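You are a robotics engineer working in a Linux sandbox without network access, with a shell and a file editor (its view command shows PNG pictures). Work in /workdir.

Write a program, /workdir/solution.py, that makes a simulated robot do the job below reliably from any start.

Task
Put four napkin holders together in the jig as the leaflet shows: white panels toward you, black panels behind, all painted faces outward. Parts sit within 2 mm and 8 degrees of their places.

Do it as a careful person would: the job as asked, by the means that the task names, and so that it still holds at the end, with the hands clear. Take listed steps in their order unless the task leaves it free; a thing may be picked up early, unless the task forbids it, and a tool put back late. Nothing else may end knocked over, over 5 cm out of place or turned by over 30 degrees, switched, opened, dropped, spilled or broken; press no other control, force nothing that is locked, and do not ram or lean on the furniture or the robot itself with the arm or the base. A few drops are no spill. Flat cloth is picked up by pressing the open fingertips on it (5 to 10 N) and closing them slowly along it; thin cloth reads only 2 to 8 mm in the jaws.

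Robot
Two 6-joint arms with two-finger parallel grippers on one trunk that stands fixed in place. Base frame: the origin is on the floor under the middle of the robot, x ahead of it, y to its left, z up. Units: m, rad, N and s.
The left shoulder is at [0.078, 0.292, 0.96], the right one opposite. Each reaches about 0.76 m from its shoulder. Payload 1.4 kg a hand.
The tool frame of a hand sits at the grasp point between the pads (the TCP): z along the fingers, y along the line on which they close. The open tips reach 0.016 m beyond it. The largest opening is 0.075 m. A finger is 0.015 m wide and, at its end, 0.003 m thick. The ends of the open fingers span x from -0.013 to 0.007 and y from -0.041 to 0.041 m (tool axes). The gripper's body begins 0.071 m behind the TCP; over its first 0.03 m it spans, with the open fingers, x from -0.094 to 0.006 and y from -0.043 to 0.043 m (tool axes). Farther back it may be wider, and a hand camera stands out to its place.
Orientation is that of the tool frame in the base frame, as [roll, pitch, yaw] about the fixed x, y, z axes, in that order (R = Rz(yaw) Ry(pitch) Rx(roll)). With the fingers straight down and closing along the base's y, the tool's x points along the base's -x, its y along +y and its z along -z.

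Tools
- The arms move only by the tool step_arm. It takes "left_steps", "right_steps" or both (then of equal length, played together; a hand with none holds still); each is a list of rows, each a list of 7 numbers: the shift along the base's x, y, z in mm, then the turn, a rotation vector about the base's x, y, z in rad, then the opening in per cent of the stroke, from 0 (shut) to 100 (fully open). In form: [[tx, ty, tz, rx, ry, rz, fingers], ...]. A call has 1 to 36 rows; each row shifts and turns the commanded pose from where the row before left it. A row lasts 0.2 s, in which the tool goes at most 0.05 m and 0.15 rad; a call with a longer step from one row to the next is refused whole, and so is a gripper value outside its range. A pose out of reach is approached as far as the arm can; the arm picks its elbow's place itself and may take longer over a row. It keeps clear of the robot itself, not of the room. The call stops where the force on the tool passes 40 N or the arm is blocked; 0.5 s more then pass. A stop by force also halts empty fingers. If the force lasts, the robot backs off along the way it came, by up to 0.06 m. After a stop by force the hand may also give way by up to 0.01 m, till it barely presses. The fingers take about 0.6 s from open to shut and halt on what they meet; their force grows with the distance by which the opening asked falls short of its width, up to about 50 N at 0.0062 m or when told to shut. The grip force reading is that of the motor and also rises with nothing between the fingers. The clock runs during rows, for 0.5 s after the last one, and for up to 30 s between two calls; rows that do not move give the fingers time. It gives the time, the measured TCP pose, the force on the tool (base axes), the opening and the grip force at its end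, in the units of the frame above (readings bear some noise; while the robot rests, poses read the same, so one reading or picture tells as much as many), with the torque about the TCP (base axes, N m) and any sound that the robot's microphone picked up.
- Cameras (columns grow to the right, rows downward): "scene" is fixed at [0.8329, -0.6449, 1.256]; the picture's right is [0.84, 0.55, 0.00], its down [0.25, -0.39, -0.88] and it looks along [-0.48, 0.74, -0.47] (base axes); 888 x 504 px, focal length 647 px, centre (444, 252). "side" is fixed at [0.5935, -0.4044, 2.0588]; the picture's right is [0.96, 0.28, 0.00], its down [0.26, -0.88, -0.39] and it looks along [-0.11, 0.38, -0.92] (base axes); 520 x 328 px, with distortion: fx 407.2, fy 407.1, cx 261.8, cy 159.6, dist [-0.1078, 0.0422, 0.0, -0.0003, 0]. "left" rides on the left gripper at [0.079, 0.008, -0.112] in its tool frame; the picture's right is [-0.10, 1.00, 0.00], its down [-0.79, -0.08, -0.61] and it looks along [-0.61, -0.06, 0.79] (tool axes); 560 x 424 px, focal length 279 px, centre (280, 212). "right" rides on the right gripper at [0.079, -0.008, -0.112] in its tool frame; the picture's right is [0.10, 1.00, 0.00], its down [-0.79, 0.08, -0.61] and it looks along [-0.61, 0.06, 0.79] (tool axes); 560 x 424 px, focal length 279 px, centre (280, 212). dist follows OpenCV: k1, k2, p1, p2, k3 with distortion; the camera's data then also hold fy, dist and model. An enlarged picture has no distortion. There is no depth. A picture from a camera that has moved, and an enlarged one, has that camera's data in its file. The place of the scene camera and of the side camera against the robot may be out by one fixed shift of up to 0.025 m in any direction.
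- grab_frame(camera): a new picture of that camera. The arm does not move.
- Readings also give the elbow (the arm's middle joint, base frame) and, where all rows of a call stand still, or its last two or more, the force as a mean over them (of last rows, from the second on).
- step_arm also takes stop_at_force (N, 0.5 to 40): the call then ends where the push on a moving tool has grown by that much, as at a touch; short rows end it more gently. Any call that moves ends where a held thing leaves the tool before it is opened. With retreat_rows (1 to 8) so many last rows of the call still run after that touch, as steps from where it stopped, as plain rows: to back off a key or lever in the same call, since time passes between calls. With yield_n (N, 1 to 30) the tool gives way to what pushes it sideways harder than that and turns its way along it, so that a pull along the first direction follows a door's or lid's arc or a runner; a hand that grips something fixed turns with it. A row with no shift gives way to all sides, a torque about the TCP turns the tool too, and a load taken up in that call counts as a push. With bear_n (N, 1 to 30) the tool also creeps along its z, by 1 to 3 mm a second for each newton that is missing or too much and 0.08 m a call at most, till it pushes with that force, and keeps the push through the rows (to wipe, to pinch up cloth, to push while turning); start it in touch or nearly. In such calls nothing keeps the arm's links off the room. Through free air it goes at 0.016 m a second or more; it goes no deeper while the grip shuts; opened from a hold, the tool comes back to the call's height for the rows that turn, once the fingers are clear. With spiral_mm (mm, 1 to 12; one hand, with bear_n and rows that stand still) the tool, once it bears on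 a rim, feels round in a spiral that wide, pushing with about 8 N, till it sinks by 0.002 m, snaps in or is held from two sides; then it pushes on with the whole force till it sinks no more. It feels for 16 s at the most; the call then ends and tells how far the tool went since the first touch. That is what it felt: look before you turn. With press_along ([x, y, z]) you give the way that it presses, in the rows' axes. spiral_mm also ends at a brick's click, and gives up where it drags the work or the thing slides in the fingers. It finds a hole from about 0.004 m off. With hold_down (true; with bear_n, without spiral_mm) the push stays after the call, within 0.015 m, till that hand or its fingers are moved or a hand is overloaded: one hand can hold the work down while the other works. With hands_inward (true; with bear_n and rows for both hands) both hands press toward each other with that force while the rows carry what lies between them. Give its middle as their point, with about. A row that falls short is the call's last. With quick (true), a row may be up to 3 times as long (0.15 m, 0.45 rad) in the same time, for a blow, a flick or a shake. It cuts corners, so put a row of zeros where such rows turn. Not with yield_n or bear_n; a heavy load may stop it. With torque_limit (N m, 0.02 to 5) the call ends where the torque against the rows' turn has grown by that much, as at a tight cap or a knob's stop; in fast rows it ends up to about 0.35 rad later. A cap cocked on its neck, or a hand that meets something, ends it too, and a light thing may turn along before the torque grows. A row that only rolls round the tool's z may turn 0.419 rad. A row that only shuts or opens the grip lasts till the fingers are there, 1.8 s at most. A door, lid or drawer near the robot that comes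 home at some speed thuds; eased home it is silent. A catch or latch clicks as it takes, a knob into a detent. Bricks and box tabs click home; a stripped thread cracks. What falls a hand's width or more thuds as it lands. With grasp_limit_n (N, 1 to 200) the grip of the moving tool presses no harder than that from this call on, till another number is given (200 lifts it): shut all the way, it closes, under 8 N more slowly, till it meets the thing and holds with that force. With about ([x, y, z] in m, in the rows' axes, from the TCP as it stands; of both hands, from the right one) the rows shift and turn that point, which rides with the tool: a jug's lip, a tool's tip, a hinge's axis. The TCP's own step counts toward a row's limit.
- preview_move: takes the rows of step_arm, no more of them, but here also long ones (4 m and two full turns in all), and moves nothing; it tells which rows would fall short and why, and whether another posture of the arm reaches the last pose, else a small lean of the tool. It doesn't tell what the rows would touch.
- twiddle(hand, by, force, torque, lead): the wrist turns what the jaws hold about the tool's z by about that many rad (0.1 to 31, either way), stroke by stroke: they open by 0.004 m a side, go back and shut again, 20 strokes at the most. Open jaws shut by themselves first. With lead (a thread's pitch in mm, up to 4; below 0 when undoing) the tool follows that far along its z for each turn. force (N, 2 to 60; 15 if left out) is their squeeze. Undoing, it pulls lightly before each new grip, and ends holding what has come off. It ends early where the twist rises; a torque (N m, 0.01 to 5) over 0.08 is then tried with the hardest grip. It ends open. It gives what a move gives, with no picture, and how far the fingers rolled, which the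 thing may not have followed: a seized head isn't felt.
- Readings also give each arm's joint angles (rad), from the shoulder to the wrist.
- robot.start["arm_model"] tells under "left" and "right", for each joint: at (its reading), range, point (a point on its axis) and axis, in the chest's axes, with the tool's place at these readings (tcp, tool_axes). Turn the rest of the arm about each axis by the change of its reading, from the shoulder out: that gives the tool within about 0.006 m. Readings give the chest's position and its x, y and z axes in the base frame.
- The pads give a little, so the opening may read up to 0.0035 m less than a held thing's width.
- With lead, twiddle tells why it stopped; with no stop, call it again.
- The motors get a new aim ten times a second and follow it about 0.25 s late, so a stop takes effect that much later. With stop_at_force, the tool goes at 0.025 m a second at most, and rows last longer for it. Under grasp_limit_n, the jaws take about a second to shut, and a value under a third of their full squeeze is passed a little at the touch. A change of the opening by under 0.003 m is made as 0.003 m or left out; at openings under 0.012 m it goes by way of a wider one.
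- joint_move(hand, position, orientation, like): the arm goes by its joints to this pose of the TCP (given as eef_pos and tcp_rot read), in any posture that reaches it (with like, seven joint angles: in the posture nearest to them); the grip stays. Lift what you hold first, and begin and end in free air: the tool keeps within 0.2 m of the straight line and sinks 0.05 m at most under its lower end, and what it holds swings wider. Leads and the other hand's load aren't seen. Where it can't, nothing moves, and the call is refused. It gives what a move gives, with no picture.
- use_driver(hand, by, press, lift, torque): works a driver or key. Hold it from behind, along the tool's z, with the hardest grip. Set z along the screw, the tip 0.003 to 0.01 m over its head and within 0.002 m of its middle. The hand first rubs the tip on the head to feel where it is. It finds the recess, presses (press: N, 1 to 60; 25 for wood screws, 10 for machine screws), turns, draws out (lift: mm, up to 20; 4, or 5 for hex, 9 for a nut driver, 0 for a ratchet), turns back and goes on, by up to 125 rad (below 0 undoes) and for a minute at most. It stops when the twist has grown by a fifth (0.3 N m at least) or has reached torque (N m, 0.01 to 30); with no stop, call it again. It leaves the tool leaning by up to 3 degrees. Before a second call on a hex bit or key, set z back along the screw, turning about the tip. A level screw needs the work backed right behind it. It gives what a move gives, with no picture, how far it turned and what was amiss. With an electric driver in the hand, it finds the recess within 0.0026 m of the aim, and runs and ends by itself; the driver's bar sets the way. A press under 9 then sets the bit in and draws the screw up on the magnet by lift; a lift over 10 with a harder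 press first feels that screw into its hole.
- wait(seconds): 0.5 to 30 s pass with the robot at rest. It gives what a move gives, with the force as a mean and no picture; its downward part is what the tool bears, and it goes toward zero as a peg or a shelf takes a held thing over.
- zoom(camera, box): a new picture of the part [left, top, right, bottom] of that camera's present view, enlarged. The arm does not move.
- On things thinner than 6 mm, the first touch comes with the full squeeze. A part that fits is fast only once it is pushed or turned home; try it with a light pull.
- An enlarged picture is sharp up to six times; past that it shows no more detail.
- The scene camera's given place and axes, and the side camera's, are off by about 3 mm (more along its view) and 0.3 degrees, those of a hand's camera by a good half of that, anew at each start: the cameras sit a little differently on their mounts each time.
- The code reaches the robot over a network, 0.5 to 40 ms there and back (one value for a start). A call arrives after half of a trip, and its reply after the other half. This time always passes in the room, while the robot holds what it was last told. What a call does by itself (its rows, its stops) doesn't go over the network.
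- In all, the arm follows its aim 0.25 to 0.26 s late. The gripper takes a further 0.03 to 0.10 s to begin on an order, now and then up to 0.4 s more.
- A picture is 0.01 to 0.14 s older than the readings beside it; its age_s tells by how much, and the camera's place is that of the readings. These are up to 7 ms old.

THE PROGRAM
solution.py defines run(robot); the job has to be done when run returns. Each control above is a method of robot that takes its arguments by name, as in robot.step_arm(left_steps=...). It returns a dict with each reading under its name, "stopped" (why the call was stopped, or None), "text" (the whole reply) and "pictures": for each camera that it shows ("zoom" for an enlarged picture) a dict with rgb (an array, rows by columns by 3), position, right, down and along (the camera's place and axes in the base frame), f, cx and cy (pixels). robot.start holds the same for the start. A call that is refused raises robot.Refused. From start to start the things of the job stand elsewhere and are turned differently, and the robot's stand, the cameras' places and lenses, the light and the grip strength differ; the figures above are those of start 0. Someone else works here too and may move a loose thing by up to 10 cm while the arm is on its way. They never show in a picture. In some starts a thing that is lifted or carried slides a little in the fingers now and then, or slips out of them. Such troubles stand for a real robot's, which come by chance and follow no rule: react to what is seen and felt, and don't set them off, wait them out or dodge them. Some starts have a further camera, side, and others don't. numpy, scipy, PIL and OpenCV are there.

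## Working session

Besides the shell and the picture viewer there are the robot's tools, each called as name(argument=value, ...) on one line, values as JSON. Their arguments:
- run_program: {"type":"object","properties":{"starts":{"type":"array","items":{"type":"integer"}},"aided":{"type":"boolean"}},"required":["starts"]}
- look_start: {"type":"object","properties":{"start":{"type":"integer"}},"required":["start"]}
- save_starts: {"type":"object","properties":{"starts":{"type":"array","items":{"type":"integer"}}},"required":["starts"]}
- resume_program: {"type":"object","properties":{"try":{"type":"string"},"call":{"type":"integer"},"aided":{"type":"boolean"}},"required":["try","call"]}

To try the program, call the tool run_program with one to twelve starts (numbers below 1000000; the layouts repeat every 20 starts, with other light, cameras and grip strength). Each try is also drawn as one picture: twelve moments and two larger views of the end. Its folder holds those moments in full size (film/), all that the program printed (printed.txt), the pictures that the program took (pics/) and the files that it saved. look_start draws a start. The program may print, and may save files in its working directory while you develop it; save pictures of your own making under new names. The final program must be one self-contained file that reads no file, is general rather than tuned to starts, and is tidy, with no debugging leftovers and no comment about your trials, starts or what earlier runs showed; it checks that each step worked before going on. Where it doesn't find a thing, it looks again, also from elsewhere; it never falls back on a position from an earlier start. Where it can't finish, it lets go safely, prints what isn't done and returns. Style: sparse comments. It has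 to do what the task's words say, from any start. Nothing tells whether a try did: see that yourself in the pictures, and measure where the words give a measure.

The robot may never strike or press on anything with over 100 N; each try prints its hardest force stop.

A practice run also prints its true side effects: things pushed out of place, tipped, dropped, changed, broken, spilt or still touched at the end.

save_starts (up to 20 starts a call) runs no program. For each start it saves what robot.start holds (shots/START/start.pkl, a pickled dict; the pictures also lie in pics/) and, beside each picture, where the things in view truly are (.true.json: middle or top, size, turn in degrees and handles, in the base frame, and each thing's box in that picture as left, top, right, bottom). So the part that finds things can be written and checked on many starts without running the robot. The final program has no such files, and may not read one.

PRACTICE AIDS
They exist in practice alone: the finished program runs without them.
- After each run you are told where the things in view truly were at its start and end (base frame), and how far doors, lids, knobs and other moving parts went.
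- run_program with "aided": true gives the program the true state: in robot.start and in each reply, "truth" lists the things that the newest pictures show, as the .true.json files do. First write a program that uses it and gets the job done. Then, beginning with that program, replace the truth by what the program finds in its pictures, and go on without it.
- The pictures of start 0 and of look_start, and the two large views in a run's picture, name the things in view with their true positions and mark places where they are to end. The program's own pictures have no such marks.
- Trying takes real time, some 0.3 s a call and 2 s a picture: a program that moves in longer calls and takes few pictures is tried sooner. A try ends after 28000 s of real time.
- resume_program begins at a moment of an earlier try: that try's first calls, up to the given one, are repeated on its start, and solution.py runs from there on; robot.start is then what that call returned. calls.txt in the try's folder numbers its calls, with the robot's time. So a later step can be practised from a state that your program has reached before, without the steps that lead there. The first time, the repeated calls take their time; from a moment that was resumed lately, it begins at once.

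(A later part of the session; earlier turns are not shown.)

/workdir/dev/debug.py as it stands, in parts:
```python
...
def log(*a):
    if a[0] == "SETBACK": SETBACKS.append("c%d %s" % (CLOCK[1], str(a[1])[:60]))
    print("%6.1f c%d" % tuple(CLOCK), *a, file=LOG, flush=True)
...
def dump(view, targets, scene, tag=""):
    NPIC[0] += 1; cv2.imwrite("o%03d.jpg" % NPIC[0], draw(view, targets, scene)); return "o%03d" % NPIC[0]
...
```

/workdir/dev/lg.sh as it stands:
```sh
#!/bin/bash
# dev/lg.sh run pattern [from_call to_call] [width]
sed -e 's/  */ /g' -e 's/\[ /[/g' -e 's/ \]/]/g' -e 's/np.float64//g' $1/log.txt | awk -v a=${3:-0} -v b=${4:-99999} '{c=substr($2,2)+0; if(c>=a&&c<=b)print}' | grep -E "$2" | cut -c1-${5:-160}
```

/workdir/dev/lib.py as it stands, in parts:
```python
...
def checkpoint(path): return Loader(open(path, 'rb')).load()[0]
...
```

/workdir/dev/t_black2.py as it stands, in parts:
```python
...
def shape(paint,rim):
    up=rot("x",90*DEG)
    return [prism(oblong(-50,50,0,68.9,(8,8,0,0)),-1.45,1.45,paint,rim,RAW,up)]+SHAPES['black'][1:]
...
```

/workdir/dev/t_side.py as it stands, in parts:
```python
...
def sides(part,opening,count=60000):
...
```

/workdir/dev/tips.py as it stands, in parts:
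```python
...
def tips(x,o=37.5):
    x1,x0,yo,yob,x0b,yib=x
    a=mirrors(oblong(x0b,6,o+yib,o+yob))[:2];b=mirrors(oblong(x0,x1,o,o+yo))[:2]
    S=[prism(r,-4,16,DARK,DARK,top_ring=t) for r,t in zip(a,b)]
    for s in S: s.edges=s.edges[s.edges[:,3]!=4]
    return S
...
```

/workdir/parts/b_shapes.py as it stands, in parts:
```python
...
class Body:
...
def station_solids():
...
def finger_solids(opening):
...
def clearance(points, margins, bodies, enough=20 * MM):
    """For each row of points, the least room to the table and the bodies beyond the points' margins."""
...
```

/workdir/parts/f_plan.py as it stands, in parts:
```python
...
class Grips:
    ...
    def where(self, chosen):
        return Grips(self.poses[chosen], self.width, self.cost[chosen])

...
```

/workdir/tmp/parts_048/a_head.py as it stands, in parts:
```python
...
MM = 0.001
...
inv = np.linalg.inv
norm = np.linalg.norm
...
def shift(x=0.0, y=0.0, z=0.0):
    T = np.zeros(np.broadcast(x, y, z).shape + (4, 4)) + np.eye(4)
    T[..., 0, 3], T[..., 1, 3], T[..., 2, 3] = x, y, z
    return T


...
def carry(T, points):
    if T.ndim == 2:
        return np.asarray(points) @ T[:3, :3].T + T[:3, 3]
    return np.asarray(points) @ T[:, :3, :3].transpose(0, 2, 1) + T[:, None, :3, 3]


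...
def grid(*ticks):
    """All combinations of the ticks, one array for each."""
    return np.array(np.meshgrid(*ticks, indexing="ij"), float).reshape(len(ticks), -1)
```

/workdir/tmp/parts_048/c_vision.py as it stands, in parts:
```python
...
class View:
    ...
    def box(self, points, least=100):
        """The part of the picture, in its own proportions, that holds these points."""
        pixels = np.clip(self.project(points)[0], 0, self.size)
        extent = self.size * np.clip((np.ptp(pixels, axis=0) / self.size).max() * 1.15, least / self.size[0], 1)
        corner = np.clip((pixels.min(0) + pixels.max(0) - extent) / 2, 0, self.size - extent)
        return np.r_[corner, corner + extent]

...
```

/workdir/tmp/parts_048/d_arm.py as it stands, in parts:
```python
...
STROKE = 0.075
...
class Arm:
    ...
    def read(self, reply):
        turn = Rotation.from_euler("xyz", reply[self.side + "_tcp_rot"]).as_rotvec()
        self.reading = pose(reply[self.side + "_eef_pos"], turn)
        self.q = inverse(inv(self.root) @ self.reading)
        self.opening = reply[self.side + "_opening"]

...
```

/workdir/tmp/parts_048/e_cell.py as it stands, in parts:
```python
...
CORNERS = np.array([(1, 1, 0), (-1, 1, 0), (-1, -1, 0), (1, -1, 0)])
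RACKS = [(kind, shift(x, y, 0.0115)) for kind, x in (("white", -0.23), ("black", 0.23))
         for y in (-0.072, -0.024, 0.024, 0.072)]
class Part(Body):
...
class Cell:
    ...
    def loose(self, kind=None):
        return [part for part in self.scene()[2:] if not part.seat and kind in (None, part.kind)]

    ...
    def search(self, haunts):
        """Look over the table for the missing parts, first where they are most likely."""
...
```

```bash
cd /workdir && cat dev/debug.py | head -90; dev/lg.sh runs/049_start202 "." 271 290 200 | grep -v " cam " | cut -c1-200 | head -50
```

```text
# ---- dev only
import pickle, time, sys, traceback
np.set_printoptions(precision=2, suppress=True, linewidth=170)
U = np.repeat([1000, 1 / DEG], 3)
LOG = open("log.txt", "w"); CLOCK = [0, 0]; NPIC = [0]; DUMP = dict(fits=False)
SETBACKS = []
def log(*a):
    if a[0] == "SETBACK": SETBACKS.append("c%d %s" % (CLOCK[1], str(a[1])[:60]))
    print("%6.1f c%d" % tuple(CLOCK), *a, file=LOG, flush=True)
def six(T): return gap(np.eye(4), T) * U
def draw(view, targets, scene):
    im = np.clip(view.rgb[..., ::-1], 0, 255).astype(np.uint8).copy()
    e = Edges(view, targets, scene, 3, 7)
    if len(e.points):
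        for p, a, b in zip(e.pixels, *e.peaks()):
            cv2.circle(im, tuple(np.rint(p * 16).astype(int)), 16, (255, 255, 0) if b > .3 and abs(a) < 1 else (0, 0, 255), -1, cv2.LINE_AA, 4)
    if view.covers:
        g = np.stack(np.meshgrid(np.arange(0, view.size[0], 4.), np.arange(0, view.size[1], 4.)), -1)
        for c in cv2.findContours((view.cast(g, view.covers)[2] >= 0).astype(np.uint8), cv2.RETR_LIST, cv2.CHAIN_APPROX_SIMPLE)[0]:
            cv2.polylines(im, [(c * 4).astype(np.int32)], True, (255, 0, 255), 1)
    return im
def dump(view, targets, scene, tag=""):
    NPIC[0] += 1; cv2.imwrite("o%03d.jpg" % NPIC[0], draw(view, targets, scene)); return "o%03d" % NPIC[0]
_fit_camera, _fit_body, _note, _shoot = fit_camera, fit_body, Cell.note, Cell.shoot
def fit_camera(view, targets, scene, prior):
    views = [view]; T = view.T; r = _fit_camera(view, targets, scene, prior)
    log("  cam", views[0].name, "%.2f %d" % (r.share, r.count), gap(T, views[0].T) * U, dump(views[0], targets, scene) if DUMP["fits"] or r.share < .5 else ""); return r
def fit_body(views, body, scene, prior):
    T = body.T; r = _fit_body(views, body, scene, prior); sc = scene if body in scene else scene + [body]
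    if hasattr(body, "kind"):
        with open("f%04d.pkl" % (NPIC[0] + 1), "wb") as f: _P(f).dump((views, [v.covers for v in views], body, T, scene, prior, r.share, r.count))
    log("  fit", getattr(body, "kind", "-"), [v.name for v in views], "%.2f %d" % (r.share, r.count), "moved", gap(T, body.T) * U, "at", six(body.T), *([dump(v, [body], sc) for v in views] if DUMP["fits"] else [])); return r
def note(self, reply):
    CLOCK[0] = reply["time_s"]; CLOCK[1] += 1; self.reply = reply
    if reply["stopped"]: log("  STOP", reply["stopped"][:150])
    _note(self, reply)
def shoot(self, camera, box=None):
    CLOCK[1] += 1; v = _shoot(self, camera, box); v.name = camera[0] + str(CLOCK[1]) + ("z" if box is not None else ""); return v
Cell.note, Cell.shoot, View.name = note, shoot, "start"
_step = Arm.step
def step(self, rows, **o):
    T = self.tool if self.cell.rig else np.eye(4); rows = np.array(rows); r = _step(self, rows, **o); R = self.cell.rig.floor()[:3, :3] if self.cell.rig else np.eye(3); p = self.cell.reply
    log(" ", self.side[0], len(rows), "cmd", (np.kron(np.eye(2), R) @ rows.sum(0) * U).round(1), "got", (gap(T, self.tool if self.cell.rig else T) * U).round(1), "F", (R @ p[self.side + "_ft_force"]).round(), "open %.1f" % (self.opening * 1e3), "e%.2f/%.2f" % (self.q[2], p[self.side + "_joint angles"][3]), o or ""); return r
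Arm.step = step
def _step2(self, rows, **o):
    r = step(self, rows, **o)
    if "bear_n" in o: log("  TEXT", self.cell.reply["text"].split("time_s")[0][:330].replace("\n", " "), "...", self.cell.reply["text"][-200:].replace("\n", " "))
    return r
Arm.step = _step2
class _P(pickle.Pickler):
    def persistent_id(self, o):
        if (isinstance(o, type) or o is _noview) and globals().get(o.__name__) is o and o.__module__ == View.__module__: return o.__name__
        return "robot" if o is ROBOT[0] else None
    def reducer_override(self, o):
        if isinstance(o, View): return (_noview, ({k: v for k, v in o.__dict__.items() if k not in ("rgb", "covers")},))
        return NotImplemented
def _noview(d):
    v = View.__new__(View); v.__dict__.update(d); v.covers = []; v.rgb = np.zeros((v.size[1], v.size[0], 3), np.float32); return v
class _U(pickle.Unpickler):
    def persistent_load(self, k): return ROBOT[0] if k == "robot" else globals()[k]
ROBOT = [None]
def checkpoint(job):
    reply = job.cell.__dict__.pop("reply", None)
    with open("k%04d.pkl" % CLOCK[1], "wb") as f: _P(f).dump((job, list(CLOCK)))
    job.cell.reply = reply; log("CHECKPOINT")
def restore(text):
    import base64, io, zlib
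    job, CLOCK[:] = _U(io.BytesIO(zlib.decompress(base64.b64decode(text)))).load(); job.cell.__dict__.setdefault("hints", 0 * job.cell.unseen)
    job.walls = [p for p in job.places if p.pocket]; job.__dict__.setdefault("doubt", False)
    for p in job.places: p.__dict__.setdefault("alarms", 0)
    return job
def _wrap(cls, name):
    f = getattr(cls, name)
    def g(self, *a, **k):
        checkpoint(self); log(name.upper(), *[getattr(x, "side", getattr(x, "kind", "")) for x in a]); return f(self, *a, **k)
    setattr(cls, name, g)
for _n in ("pick", "insert", "hand_over", "lay_down", "drag", "inspect", "right"):
    if hasattr(Job, _n): _wrap(Job, _n)
 447.5 c271 fit base ['r271'] 1.00 69 moved [-0.02 0.38 2.22 -0.59 1.12 0.76] at [445.19 -18.59 7.22 0.41 1.35 90.75] o210
 447.5 c271 fit base ['r271'] 1.00 69 moved [0.2 -0.05 -0.3 0.17 -0.26 0.05] at [445.39 -18.64 6.91 0.34 1.01 90.8] o211
 447.5 c271 fit base ['r271'] 1.00 69 moved [0.04 -0.23 0.01 0.01 -0.01 0.21] at [446.33 -18.64 5.43 0. -0.01 91.01] o212
 447.5 c271 CHOOSE base [446.33 -18.64 5.43 0. -0.01 91.01] [(47.3)] None
 447.5 c271 CHECKPOINT
 447.5 c271 DRAG base
 447.5 c271 STROKE right draw [425.31 -51.61 22.6 -122.56 61.29 -0.66] [25.7 -145.75 0.] to [470.64 -156.51 5.5 0. 0. 91.01]
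 465.9 c273 r 41 cmd [10.3 25.7 -77.4 -69.9 -91.1 140.1] got [12.5 24.3 -78.2 71.6 84.3 -139.8] F [2. 1. -0.] open 0.0 e0.77/1.01 
 465.9 c275 fit base ['r275z'] 0.99 271 moved [-0.17 -0.4 0.25 -0.19 0.03 0.08] at [446.16 -19.04 5.67 -0.12 0.17 91.09] o214
 465.9 c275 fit base ['r275z'] 0.99 270 moved [0.01 -0.04 0.06 -0.12 0. -0.03] at [446.17 -18.74 5.48 -0.09 0.09 91.07] o215
 468.2 c276 r 2 cmd [0.2 0.8 -28.7 0.3 0.2 0.1] got [0.2 1.4 -29. 0.1 0.4 0.] F [-5. -5. 1.] open 0.0 e0.76/1.00 {'stop_at_force': 28}
 468.2 c277 fit base ['r277z'] 0.98 203 moved [0.24 -0.45 -1.54 -0.1 0.04 -0.11] at [446.41 -19.2 3.94 -0.14 0.2 90.96] o216
 468.2 c277 fit base ['r277z'] 0.73 192 moved [-0.37 0.67 -0.07 -0.3 0.07 0.02] at [446.04 -21.15 5.37 -0.17 0.29 90.97] o217
 469.3 c278 r 1 cmd [-0.1 -2.3 0.2 0.1 -0. 0.] got [-1.4 -2.6 -2.7 -0.3 0.3 -0.1] F [3. 2. -1.] open 0.0 e0.78/1.02 {'stop_at_force': 28}
 469.3 c279 fit base ['r279z'] 0.91 230 moved [1.25 1.53 0.47 0.22 -0.13 -0.06] at [447.29 -19.62 5.84 -0.1 0.02 90.91] o218
 469.3 c279 fit base ['r279z'] 0.78 197 moved [0.04 -0.1 0.08 -0.04 -0.03 -0.01] at [447.34 -19.26 5.67 -0.06 0. 90.9] o219
 470.4 c280 r 1 cmd [1.8 1.2 3.1 0.6 -0.3 0.] got [1.5 1.2 4.2 0.6 -0.3 -0.1] F [-1. -1. -0.] open 0.0 e0.78/1.02 {'stop_at_force': 28}
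 470.4 c281 fit base ['r281z'] 0.86 231 moved [0.26 -1.15 -0.2 -0.13 0.06 -0.1] at [447.6 -20.41 5.47 -0.11 0.15 90.81] o220
 470.4 c281 fit base ['r281z'] 0.91 243 moved [-0.04 0. -0.02 -0.12 0.04 -0.] at [447.56 -20.4 5.44 -0.07 0.13 90.8] o221
 482.1 c283 r 51 cmd [19.8 -149.8 -1.6 -1.4 -0.9 -0.1] got [13.9 -146.8 1.1 0.7 -0.1 0.3] F [1. 0. -1.] open 0.0 e1.40/1.64 {'stop_at_force': 28}
 483.2 c284 r 3 cmd [-0.1 -0.1 30.2 0. -0. -0.] got [-0.5 -0.1 31.7 -0. 0. 0.1] F [1. 1. -1.] open 0.0 e1.40/1.64 
 488.2 c286 r 20 cmd [-30.9 97.7 85. -18.9 -12.8 16.8] got [-25.5 94.7 85.1 -18.2 -12.3 19.] F [-2. -2. 0.] open 0.0 e0.93/1.17 
 488.2 c287 fit base ['r287'] 1.00 76 moved [0.56 3. -2.47 0.29 0.55 0.42] at [444.44 -17.23 5.53 0.67 0.2 90.42] o224
 488.2 c287 fit base ['r287'] 1.00 76 moved [0.04 -0.21 0.09 -0.44 -0.12 0.04] at [444.48 -17.44 5.62 0.22 0.45 90.45] o225
 488.2 c287 fit base ['r287'] 1.00 75 moved [0.14 0.13 0.02 0.02 0. -0.08] at [444.62 -17.14 5.39 0.02 -0.02 90.37] o226
 488.2 c287 CHOOSE base [444.62 -17.14 5.39 0.02 -0.02 90.37] [(50.0)] None
 488.2 c287 CHECKPOINT
 488.2 c287 DRAG base
 488.2 c287 STROKE right draw [423.73 -50.39 22.6 -121.49 61.76 2.05] [25.7 -145.75 0.] to [468.93 -155.01 5.5 0. -0. 90.37]
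 501.1 c288 r 16 cmd [9.7 53.5 -92.8 20.5 15.7 -16.6] got [11.7 52. -94.3 18. 14. -19.3] F [-3. -2. 1.] open 0.0 e0.77/1.01 
 502.1 c289 r 2 cmd [-0.6 -0.3 -0.4 0.4 0.2 -0.1] got [0.5 0.1 -0.3 0.3 0.2 0.1] F [-1. 0. 0.] open 0.0 e0.77/1.01 
```

View /workdir/runs/049_start202/film.png

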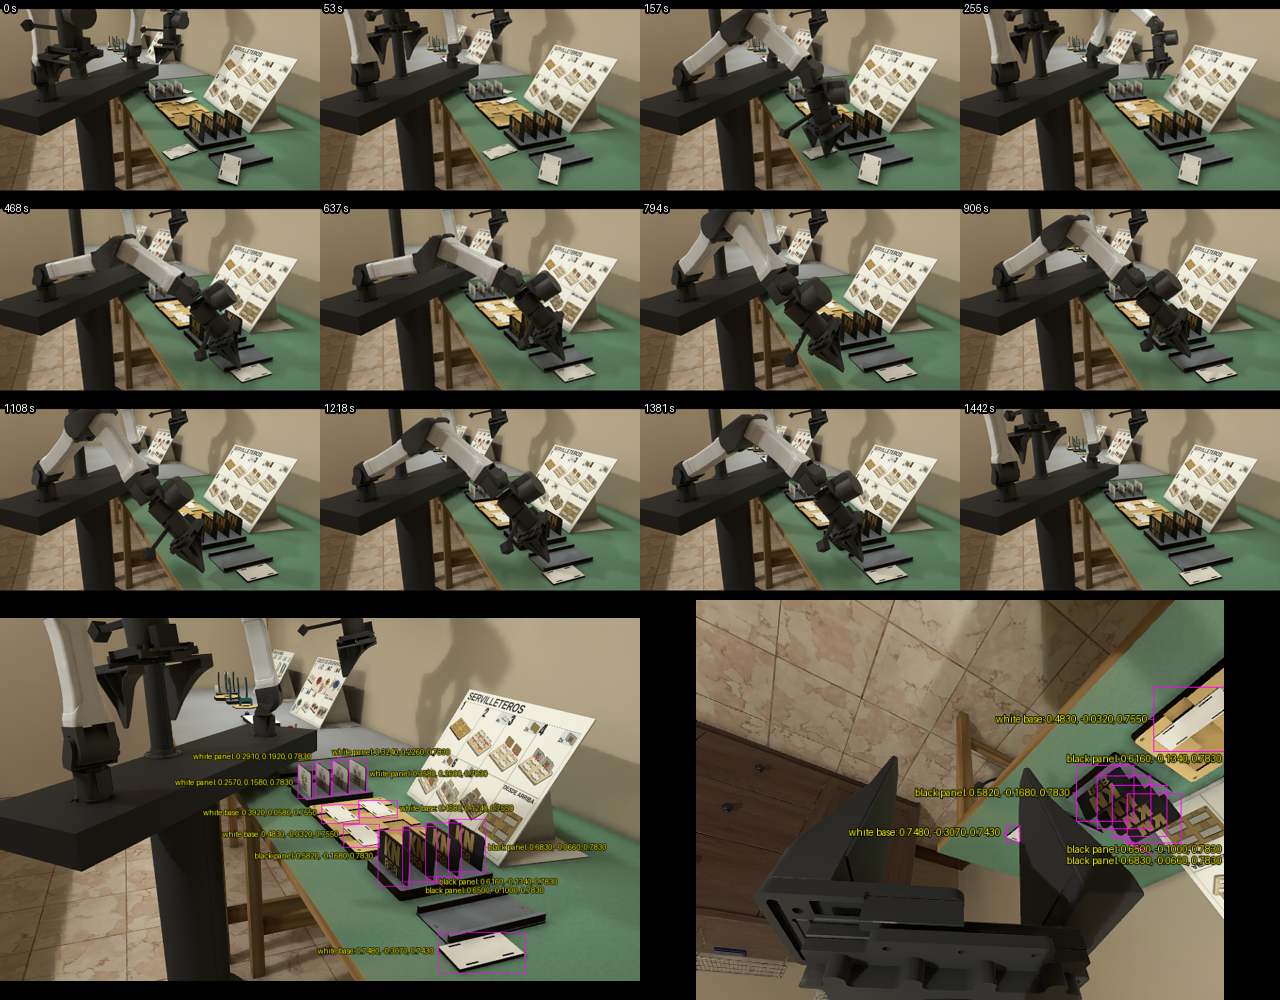

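```bash
cd /workdir && cat > dev/t_strokes.py <<'EOF'
import glob,re,sys,numpy as np,math
from scipy.spatial.transform import Rotation
def pose(s):
    v=np.array(s.split(),float); R=Rotation.from_rotvec(v[3:]*np.pi/180).as_matrix()
    return v[:3],math.degrees(math.atan2(R[1,0],R[0,0]))%180,math.degrees(math.acos(min(1,abs(R[2,2]))))
fs=sorted(glob.glob(sys.argv[1]+'/log.txt'),key=lambda f:(int(f.split('start')[1].split('/')[0])%20,f))
for f in fs:
    L=[l for l in open(f) if 'CHOOSE base' in l or 'STROKE' in l]; out=[]
    for i,l in enumerate(L):
        m=re.search(r'STROKE (\w+) (\w+) \[([^\]]*)\] \[([^\]]*)\] to \[([^\]]*)\]',l)
        if m and i and 'CHOOSE' in L[i-1]:
            a=pose(re.search(r'base \[([^\]]*)\]',L[i-1]).group(1)); e=pose(m.group(5)); sl=np.array(m.group(4).split(),float)
            nx=[(pose(re.search(r'base \[([^\]]*)\]',x).group(1)),'None' not in x) for x in L[i+1:] if 'CHOOSE' in x]
            nx=[n for n in nx if np.linalg.norm(n[0][0]-a[0])<170][:1]
            F=lambda p:'%d,%d y%d t%d'%(p[0][0],p[0][1],p[1],p[2])
            out.append('  (%s) %s %s[%d,%d] plan(%s) got(%s)%s'%(F(a),m.group(1)[0],m.group(2),sl[0],sl[1],F(e),F(nx[0][0]) if nx else '-',' GRIP' if nx and nx[0][1] else ''))
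    if out: print('L%d'%(int(f.split('start')[1].split('/')[0])%20),f[5:17],len(out)); print('\n'.join(out[:int(sys.argv[2])]))
EOF
python3 dev/t_strokes.py 'runs/04[3-9]*' 5
```

```text
L2 043_start162 4
  (425,-71 y138 t14) r push[-54,-64] plan(380,-95 y86 t2) got(429,-67 y139 t15)
  (429,-67 y139 t15) r push[48,-41] plan(472,-104 y139 t0) got(466,-105 y138 t1)
  (466,-105 y138 t1) r draw[-28,-48] plan(442,-146 y138 t0) got(438,-149 y149 t0)
  (438,-149 y149 t0) r draw[-108,0] plan(338,-149 y149 t0) got(343,-158 y153 t1) GRIP
L2 047_start182 10
  (426,-72 y137 t13) r push[-35,32] plan(405,-44 y115 t13) got(428,-47 y116 t15)
  (428,-47 y116 t15) r push[-31,-17] plan(415,-51 y90 t0) got(442,-41 y116 t15)
  (442,-41 y116 t15) r push[37,-74] plan(453,-106 y82 t0) got(442,-41 y116 t15)
  (442,-41 y116 t15) r push[28,-57] plan(475,-77 y145 t0) got(426,-52 y117 t17)
  (426,-52 y117 t17) r push[-55,-31] plan(403,-55 y70 t15) got(427,-48 y116 t15)
L2 049_start202 32
  (424,-71 y137 t14) r push[-35,32] plan(404,-43 y115 t12) got(433,-40 y103 t16)
  (433,-40 y103 t16) r push[-46,-12] plan(415,-40 y67 t0) got(431,-41 y102 t18)
  (431,-41 y102 t18) r push[62,15] plan(454,-44 y55 t10) got(443,-38 y90 t3)
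  (443,-38 y90 t3) r push[0,24] plan(443,-22 y90 t3) got(446,-18 y91 t0)
  (446,-18 y91 t0) r draw[25,-145] plan(470,-156 y91 t0) got(444,-17 y90 t0)
L7 043_start167 4
  (-363,136 y158 t0) l push[-13,-33] plan(-365,124 y4 t0) got(-365,119 y167 t2)
  (-365,119 y167 t2) l push[-35,7] plan(-389,120 y4 t0) got(-387,118 y174 t0) GRIP
  (461,166 y97 t0) r draw[34,-193] plan(493,-18 y97 t0) got(-)
  (470,-14 y123 t0) r push[-30,-19] plan(459,-18 y97 t0) got(455,-19 y102 t1) GRIP
L7 047_start187 1
  (-362,137 y158 t0) l push[-78,30] plan(-426,139 y15 t0) got(-430,137 y0 t0) GRIP
L7 049_start207 2
  (-362,137 y158 t1) l push[-78,30] plan(-426,139 y15 t0) got(-424,145 y176 t1)
  (-424,145 y176 t1) l draw[-61,-51] plan(-479,99 y176 t0) got(-470,103 y6 t0) GRIP
L9 043_start169 1
  (133,46 y100 t0) l push[11,-62] plan(129,-1 y72 t0) got(129,-8 y88 t0) GRIP
L9 047_start189 7
  (133,46 y100 t0) l push[11,-63] plan(129,-1 y72 t0) got(145,-4 y90 t26)
  (145,-4 y90 t26) l push[0,-84] plan(147,-80 y92 t3) got(147,-81 y90 t12) GRIP
  (145,-79 y89 t28) l push[0,-84] plan(158,-151 y110 t0) got(143,-80 y89 t3) GRIP
  (145,-81 y90 t27) r push[0,24] plan(145,-65 y89 t3) got(145,-64 y89 t24)
  (145,-64 y89 t24) r push[0,24] plan(146,-49 y83 t3) got(145,-48 y90 t27)
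L9 049_start209 9
  (133,47 y100 t0) l push[11,-62] plan(128,0 y72 t0) got(146,-7 y88 t20)
  (146,-7 y88 t20) l push[-2,-83] plan(145,-83 y90 t3) got(134,-17 y90 t33)
  (134,-17 y90 t33) l push[0,-84] plan(125,-91 y76 t3) got(145,-7 y89 t28)
  (145,-7 y89 t28) r push[0,-64] plan(146,-63 y91 t3) got(145,-7 y89 t27)
  (145,-7 y89 t27) l push[0,-48] plan(141,-47 y81 t1) got(144,-50 y89 t28) GRIP
L11 043_start171 1
  (-73,123 y2 t0) l draw[-27,23] plan(-94,141 y2 t0) got(-90,141 y3 t0) GRIP
L11 048_start191 1
  (-73,123 y2 t0) l draw[-27,23] plan(-94,141 y2 t0) got(-86,139 y3 t2) GRIP
L11 049_start211 1
  (-72,124 y3 t2) l draw[-33,12] plan(-99,133 y3 t0) got(-93,132 y3 t0) GRIP
L12 043_start172 1
  (446,-41 y178 t10) r push[-1,-47] plan(450,-59 y34 t9) got(459,-34 y50 t8) GRIP
L12 048_start192 1
  (445,-41 y178 t10) r push[1,47] plan(440,-24 y34 t10) got(446,-17 y29 t9) GRIP
L14 048_start194 1
  (467,-17 y86 t0) r draw[-18,-106] plan(450,-115 y86 t0) got(445,-97 y89 t0) GRIP
L15 048_start195 1
  (427,-91 y156 t13) r push[-25,-58] plan(427,-114 y24 t0) got(438,-103 y23 t0) GRIP
L19 043_start179 3
  (453,18 y113 t10) r draw[8,-47] plan(460,-20 y113 t3) got(453,12 y100 t2)
  (453,12 y100 t2) r draw[25,-145] plan(477,-125 y100 t0) got(462,-123 y114 t0)
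  (462,-123 y114 t0) r draw[-101,-36] plan(368,-158 y114 t0) got(363,-163 y107 t0) GRIP
L19 048_start199 3
  (452,18 y113 t10) r draw[8,-47] plan(459,-20 y113 t3) got(455,-1 y99 t0)
  (455,-1 y99 t0) r draw[25,-145] plan(479,-139 y99 t0) got(466,-140 y116 t0)
  (466,-140 y116 t0) r draw[-148,0] plan(326,-140 y116 t0) got(317,-144 y108 t0) GRIP
```

```bash
cd /workdir && cat > dev/t_collect.py <<'EOF'
exec(open('/workdir/dev/lib.py').read())
import re
def T6(s):
    v=np.array(s.split(),float)/U; return pose(v[:3],v[3:])
data=[]
for f in sorted(glob.glob('runs/0[2-4]*_start*/log.txt')):
    run=f[:-8]; L=open(f).read().split('\n')
    for i,l in enumerate(L):
        m=re.search(r'c(\d+) +STROKE (\w+) (push|draw) \[([^\]]*)\] \[([^\]]*)\] to \[([^\]]*)\]',l)
        if not m: continue
        k=f'{run}/k{int(m.group(1)):04d}.pkl'
        if not os.path.exists(k): continue
        j=next((j for j in range(i+1,len(L)) if 'CHOOSE' in L[j] or 'SETBACK' in L[j]),None)
        if j is None or 'SETBACK' in L[j]: continue
        moves=[x for x in range(i,j) if re.search(r' [lr] \d+ cmd',L[x]) and 'stop_at_force' in L[x]]
        if not moves or int(re.search(r' [lr] (\d+) cmd',L[moves[-1]]).group(1))<9: continue
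        fits=[re.search(r' at \[([^\]]*)\]',L[x]).group(1) for x in range(i,moves[-1]) if 'fit base' in L[x]]
        c0=next((re.search(r'CHOOSE base \[([^\]]*)\]',L[x]) for x in range(i,0,-1) if 'CHOOSE' in L[x]),None)
        if not c0: continue
        before=T6(c0.group(1))
        nxt=[int(x[-8:-4]) for x in sorted(glob.glob(run+'/k*.pkl')) if int(x[-8:-4])>int(m.group(1))]
        if not nxt: continue
        try: a=checkpoint(k); b=checkpoint(f'{run}/k{nxt[0]:04d}.pkl')
        except Exception as e: continue
        p=min(a.cell.loose('base'),key=lambda p:norm((p.T-before)[:3,3]))
        others=[q.T for q in a.cell.parts if q is not p and q.kind=='base']
        new=[q for q in b.cell.parts if q.kind=='base' and all(norm((q.T-o)[:3,3])>.015 for o in others)]
        if len(new)!=1: continue
        data.append(dict(run=run[5:],k=k,side=m.group(2),kind=m.group(3),tool=T6(m.group(4)),slide=np.array(m.group(5).split(),float)*MM,plan=T6(m.group(6)),before=before,close=T6(fits[-1]) if fits else before,after=new[0].T,others=others,stop='STOP' in L[moves[-1]-1]))
pickle.dump(data,open('tmp/strokes.pkl','wb'))
print(len(data),sum(d['kind']=='push' for d in data))
EOF
time python3 dev/t_collect.py
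```

```text
98 38
real	0m1.047s
user	0m0.865s
sys	0m0.123s
```

```bash
cd /workdir && cat > dev/glide.py <<'EOF'
def touching(local, half):
    """Gaps and outward normals of points near a box. What only grazes its top or bottom does not catch on its sides."""
    beyond = abs(local) - half
    axis = np.where(beyond[..., 2] > -0.8 * MM, 2, beyond.argmax(-1))
    gaps = np.where((axis == 2) & (beyond[..., :2].max(-1) > 0), 1, beyond.max(-1))
    gaps = np.where(axis == 2, np.maximum(beyond[..., 2], gaps * (gaps == 1)), gaps)
    return gaps, np.eye(3)[axis] * np.sign(local)


def glide(part, bodies, tips, ways, strides, friction, grab, step=2*MM, K=64, iters=8, feet=(2,2), stiff=2e4):
    count, start = len(tips), part.top @ shift(z=-part.half[2])
    blocks = [(shift(z=-0.5), np.array([2,2,0.5]))]
    for body in bodies:
        for s in body.solids:
            if not s.marking and clearance(start[None, None, :3, 3] + [0, 0, 1]*np.array(0.0), 0, [Body([s], body.T)], 1)[0] < 1:
                T = body.T @ shift(*(s.low + s.high) / 2)
                if norm(np.maximum(abs(carry(inv(T), start[:3, 3])) - (s.high - s.low) / 2, 0)) < 0.06 + strides * step:
                    blocks.append((T, (s.high - s.low) / 2))
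    frames, halves = map(np.array, zip(*blocks))
    ledges = [np.zeros((0, 3))]
    for T, half in blocks[1:]:
        top = CORNERS * half + [0, 0, half[2]]
        for a, b in [*zip(top, np.roll(top, 1, axis=0)), *zip(top, top * [1, 1, -1])]:
            ledges.append(carry(T, np.linspace(a, b, 2 + int(norm(a - b) / (3 * MM)))))
    ledges = np.vstack(ledges)
    ledges = ledges[norm(ledges - start[:3, 3], axis=1) < 0.06 + strides * step]
    ledges = ledges[(abs(carry(inv(frames), ledges)) - halves[:, None]).max(2).min(0) > -0.1 * MM]
    corners = grid(np.linspace(-1, 1, feet[0]), np.linspace(-1, 1, feet[1]), (-1, 1)).T * part.half
    rod = tips[:, None] + np.arange(0, 0.02, 2 * MM)[:, None] * [0, 0, 1]
    T, twist, rows, out = np.tile(start, (count, 1, 1)), np.zeros((count, 6)), np.arange(count)[:, None], []
    free = np.ones(count, bool)
    for stride in range(-4, strides):
        go = ways * step * (stride >= 0)
        outer = np.hstack([rod, np.broadcast_to(ledges, (count, *ledges.shape))])
        gaps, normals = touching((outer - T[:, None, :3, 3]) @ T[:, :3, :3], part.half)
        normals = -normals @ T[:, :3, :3].transpose(0, 2, 1)
        own = carry(T, corners)
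        g2, n2 = touching(carry(inv(frames), own.reshape(-1, 3)), halves[:, None])
        n2 = n2 @ frames[:, :3, :3].transpose(0, 2, 1)
        g2 = g2.reshape(len(frames), count, -1).transpose(1, 0, 2).reshape(count, -1)
        n2 = n2.reshape(len(frames), count, -1, 3).transpose(1, 0, 2, 3).reshape(count, -1, 3)
        points, gaps, normals = np.hstack([outer, np.tile(own, (1, len(frames), 1))]), np.hstack([gaps, g2]), np.hstack([normals, n2])
        finger = np.arange(gaps.shape[1]) < rod.shape[1]
        near = np.argsort(gaps - finger, axis=1)[:, :K]
        arms, gaps, n, finger = points[rows, near] - T[:, None, :3, 3], gaps[rows, near], normals[rows, near], finger[near]
        drift, mu = finger[..., None] * go[:, None], np.where(finger, grab[:, None], friction[:, None])
        J = np.concatenate([np.broadcast_to(np.eye(3), (*gaps.shape, 3, 3)), np.cross(arms[:, :, None], np.eye(3))], -1)
        along = n[..., None] * n[..., None, :]
        load = None
        for it in range(iters):
            slip = (J @ twist[:, None, :, None])[..., 0] - drift
            sink = -gaps - (slip * n).sum(-1)
            now = np.minimum(stiff * np.maximum(sink, 0), 0.3 if it == 0 else 30)
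            load = now if load is None else (load + now) / 2
            rub = mu * load / (norm(np.cross(slip, n), axis=-1) + 0.05 * MM)
            W = (stiff * (sink > -0.02*MM))[..., None, None] * along + rub[..., None, None] * (np.eye(3) - along)
            JW = (W @ J).reshape(count, -1, 6).transpose(0, 2, 1)
            H = JW @ J.reshape(count, -1, 6) + np.diag([10, 10, 300, 0.1, 0.1, 0.01])
            twist = np.linalg.solve(H, JW @ (drift - gaps[..., None] * n).reshape(count, -1, 1) - np.eye(6)[:, 2:3])[..., 0]
        free &= (sink.max(1) < 1 * MM) | (stride < 0)
        twist *= free[:, None]
        T = T.copy()
        T[:, :3, :3] = Rotation.from_rotvec(twist[:, 3:]).as_matrix() @ T[:, :3, :3]
        T[:, :3, 3] += twist[:, :3]
        rod = rod + (go * free[:, None])[:, None]
        if stride >= 0: out.append(T @ inv(start) @ part.T)
    return np.array(out), free
EOF
cat > dev/t_glide.py <<'EOF'
exec(open('/workdir/dev/lib.py').read()); exec(open('/workdir/dev/glide.py').read())
data=[d for d in pickle.load(open('tmp/strokes.pkl','rb')) if d['kind']=='push']
station=Body(station_solids())
def F(T):
    return '%4d,%4d y%3d t%2d'%(T[0,3]*1e3,T[1,3]*1e3,math.degrees(math.atan2(T[1,0],T[0,0]))%180,math.degrees(math.acos(min(1,abs(T[2,2])))))
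def err(A,B): return norm(carry(A,[[.05,0,0],[-.05,0,0]])[None]-np.array([carry(B,[[.05,0,0],[-.05,0,0]]),carry(B,[[-.05,0,0],[.05,0,0]])]),axis=2).mean(1).min()*1e3
combos=[(f,g) for f in (0.3,0.6,1.0) for g in (0.2,0.5,1.0)]
fr,gr=np.array(combos).T; E=[]; P=[]
for d in data:
    part=Part('base',d['before']); way=d['slide']/norm(d['slide'])
    ends=carry(d['tool'],np.vstack([s.corners for s in finger_solids(0)[::3]])); tip=ends[(ends@(way-[0,0,1.4])).argmax()]
    n=int(round(norm(d['slide'])/(2*MM)))
    t=time.time(); out,free=glide(part,[station]+[Part('base',o) for o in d['others']]+[Part(k,T) for k,T in RACKS],np.tile(tip,(len(fr),1)),np.tile(way,(len(fr),1)),n,fr,gr,**eval(sys.argv[1]))
    e=[err(T,d['after']) for T in out[-1]]; E.append(e); P.append(err(d['plan'],d['after']))
    if len(sys.argv)>2: print(d['run'][:3],d['run'][9:12],F(d['before']),'[%4d,%4d]'%tuple(d['slide'][:2]*1e3),'got',F(d['after']),'| old %2d'%P[-1],'| sim',F(out[-1][4]),np.round(e).astype(int))
E=np.array(E); print('old mean %.1f med %.1f'%(np.mean(P),np.median(P))); print(combos); print(E.mean(0),np.median(E,0),E.min(1).mean())
EOF
time python3 dev/t_glide.py "{}" v
```

```text
042 142  424, -72 y138 t14 [ -47,  42] got  430, -41 y121 t14 | old 35 | sim  462, -54 y 51 t14 [58 47 55 50 59 57 53 54 42]
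042 142  429, -48 y121 t15 [  43, -71] got  429, -42 y121 t14 | old 75 | sim  476, -98 y141 t11 [75 75 62 75 75 75 75 75 75]
042 142  429, -42 y121 t14 [  43, -71] got  452, -55 y122 t11 | old 49 | sim  476, -92 y140 t11 [40 46 46 47 47 47 48 47 47]
042 142  452, -55 y122 t11 [  19,  13] got  463, -48 y119 t 2 | old  8 | sim  467, -43 y127 t12 [ 7  6  6  6  9  8 11  8  6]
042 142  463, -48 y119 t 2 [ -11,  20] got  461, -30 y112 t 2 | old  7 | sim  460, -31 y112 t 3 [2 2 2 2 2 2 3 2 2]
042 152  445, -41 y178 t10 [   1,  47] got  444, -20 y 26 t10 | old  8 | sim  442, -22 y 29 t10 [3 2 3 4 4 5 5 5 5]
042 155  428, -90 y157 t14 [ -24, -58] got  438,-109 y 13 t 0 | old 14 | sim  422,-121 y  4 t22 [19 22 22 24 23 25 27 27 26]
043 162  429, -67 y139 t15 [  48, -41] got  466,-104 y138 t 1 | old  6 | sim  473,-106 y139 t13 [13 13 13 13 13 13 13 13 13]
043 167 -363, 136 y158 t 0 [ -13, -33] got -365, 119 y167 t 2 | old 14 | sim -365, 119 y173 t 0 [5 5 5 5 5 5 6 5 5]
043 167 -365, 119 y167 t 2 [ -35,   7] got -387, 118 y174 t 0 | old  8 | sim -392, 119 y173 t 0 [5 5 5 5 5 5 5 5 5]
043 167  470, -14 y123 t 0 [ -30, -19] got  455, -19 y102 t 1 | old  5 | sim  457, -24 y106 t 0 [7 7 7 7 7 7 7 7 7]
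043 169  133,  46 y100 t 0 [  11, -62] got  129,  -8 y 88 t 0 | old 15 | sim  122,  -1 y 74 t 0 [16 14 13 16 14 13 15 13 12]
043 172  446, -41 y178 t10 [  -1, -47] got  459, -34 y 50 t 8 | old 28 | sim  451, -63 y 17 t 9 [38 38 38 39 39 39 40 39 39]
047 182  426, -72 y137 t13 [ -35,  32] got  428, -47 y116 t15 | old 25 | sim  438, -40 y 89 t22 [29 31 30 25 25 25 23 25 27]
047 182  427, -48 y116 t15 [  37, -74] got  445, -72 y113 t12 | old 49 | sim  436, -64 y113 t14 [12  9  9 13 12 13 15 15 15]
047 182  455, -68 y114 t13 [  34, -76] got  463,-128 y 97 t 0 | old 15 | sim  457, -87 y107 t 3 [51 45 42 46 42 39 44 41 33]
047 182  463,-128 y 97 t 0 [ -83, -10] got  402,-124 y 33 t 0 | old 56 | sim  394,-131 y 33 t 0 [27  9 22 42 11 19 21 13 22]
047 187 -362, 137 y158 t 0 [ -78,  30] got -430, 137 y  0 t 0 | old 13 | sim -432, 147 y179 t 0 [11 10  9 11 10 10 12 10 10]
047 189  133,  46 y100 t 0 [  11, -63] got  145,  -4 y 90 t26 | old 18 | sim  132,  22 y 92 t 0 [28 31 31 33 31 31 33 31 31]
047 189  145,  -4 y 90 t26 [   0, -84] got  147, -81 y 90 t12 | old  5 | sim  146, -80 y 90 t29 [3 3 3 3 3 3 3 3 3]
047 189  145, -81 y 90 t27 [   0,  24] got  145, -64 y 89 t24 | old 11 | sim  145, -62 y 90 t28 [6 6 6 6 6 6 6 6 6]
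047 189  145, -64 y 89 t24 [   0,  24] got  145, -48 y 90 t27 | old  9 | sim  147, -63 y 93 t23 [17 17 17 16 17 17 17 17 17]
047 189  145, -48 y 90 t27 [   0, -36] got  146, -78 y 90 t10 | old  3 | sim  145, -77 y 90 t27 [4 4 4 4 4 4 4 4 4]
047 189  145, -77 y 89 t28 [   0, -84] got  145,-145 y 90 t 0 | old 18 | sim  152,-150 y 98 t15 [14 14 14 14 14 14 20 16 16]
048 192  445, -41 y178 t10 [   1,  47] got  446, -17 y 29 t 9 | old  9 | sim  443, -21 y 32 t10 [5 4 7 5 6 8 6 6 9]
048 195  427, -91 y156 t13 [ -25, -58] got  438,-103 y 23 t 0 | old 16 | sim  421,-121 y  2 t23 [29 29 28 31 30 29 33 31 31]
049 202  424, -71 y137 t14 [ -35,  32] got  433, -40 y103 t16 | old 30 | sim  440, -42 y 85 t24 [22 34 22 18 21 21 16 22 24]
049 202  433, -40 y103 t16 [ -46, -12] got  431, -41 y102 t18 | old 30 | sim  425, -42 y 77 t63 [18 24 24 25 24 24 25 24 24]
049 202  431, -41 y102 t18 [  62,  15] got  443, -38 y 90 t 3 | old 31 | sim  468, -37 y 66 t23 [ 2 26 26  3 27 26 31 28 26]
049 202  443, -38 y 90 t 3 [   0,  24] got  446, -18 y 91 t 0 | old  5 | sim  443, -22 y 90 t 3 [5 5 5 5 5 5 5 5 5]
049 207 -362, 137 y158 t 1 [ -78,  30] got -424, 145 y176 t 1 | old 16 | sim -432, 146 y179 t 0 [9 9 9 9 9 9 9 9 9]
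049 209  133,  47 y100 t 0 [  11, -62] got  146,  -7 y 88 t20 | old 19 | sim  123,  -1 y 75 t 0 [23 24 25 22 24 24 22 24 24]
049 209  134, -17 y 90 t33 [   0, -84] got  145,  -7 y 89 t28 | old 87 | sim  130, -17 y 90 t 4 [10 10 10 19 19 19 19 19 19]
049 209  145,  -7 y 89 t27 [   0, -48] got  144, -50 y 89 t28 | old 10 | sim  147, -10 y 87 t27 [42 42 42 40 40 40 37 37 37]
049 209  145, -47 y 89 t28 [   0, -36] got  144, -82 y 89 t28 | old 12 | sim  145, -74 y 90 t27 [8 8 8 8 8 8 8 8 8]
049 209  144, -82 y 89 t28 [   0,  24] got  145, -65 y 90 t28 | old  6 | sim  145, -63 y 89 t28 [2 2 2 2 2 2 2 2 2]
049 209  145, -65 y 90 t28 [   0, -24] got  147, -83 y 90 t14 | old  6 | sim  146, -83 y 90 t27 [3 3 3 3 3 3 3 3 3]
049 209  145, -83 y 89 t28 [   0, -84] got  133,-159 y 77 t 1 | old 18 | sim  139,-160 y 84 t 2 [ 9  9  9  7  7  6 25 30 43]
old mean 21.3 med 15.0
[(0.3, 0.2), (0.3, 0.5), (0.3, 1.0), (0.6, 0.2), (0.6, 0.5), (0.6, 1.0), (1.0, 0.2), (1.0, 0.5), (1.0, 1.0)]
[17.74 18.06 18.03 18.53 18.39 18.48 19.63 19.17 19.26] [11.39  9.62 11.37 12.95 12.55 13.02 15.6  14.09 15.57] 15.16966796315504
real	0m2.996s
user	0m3.110s
sys	0m0.072s
```

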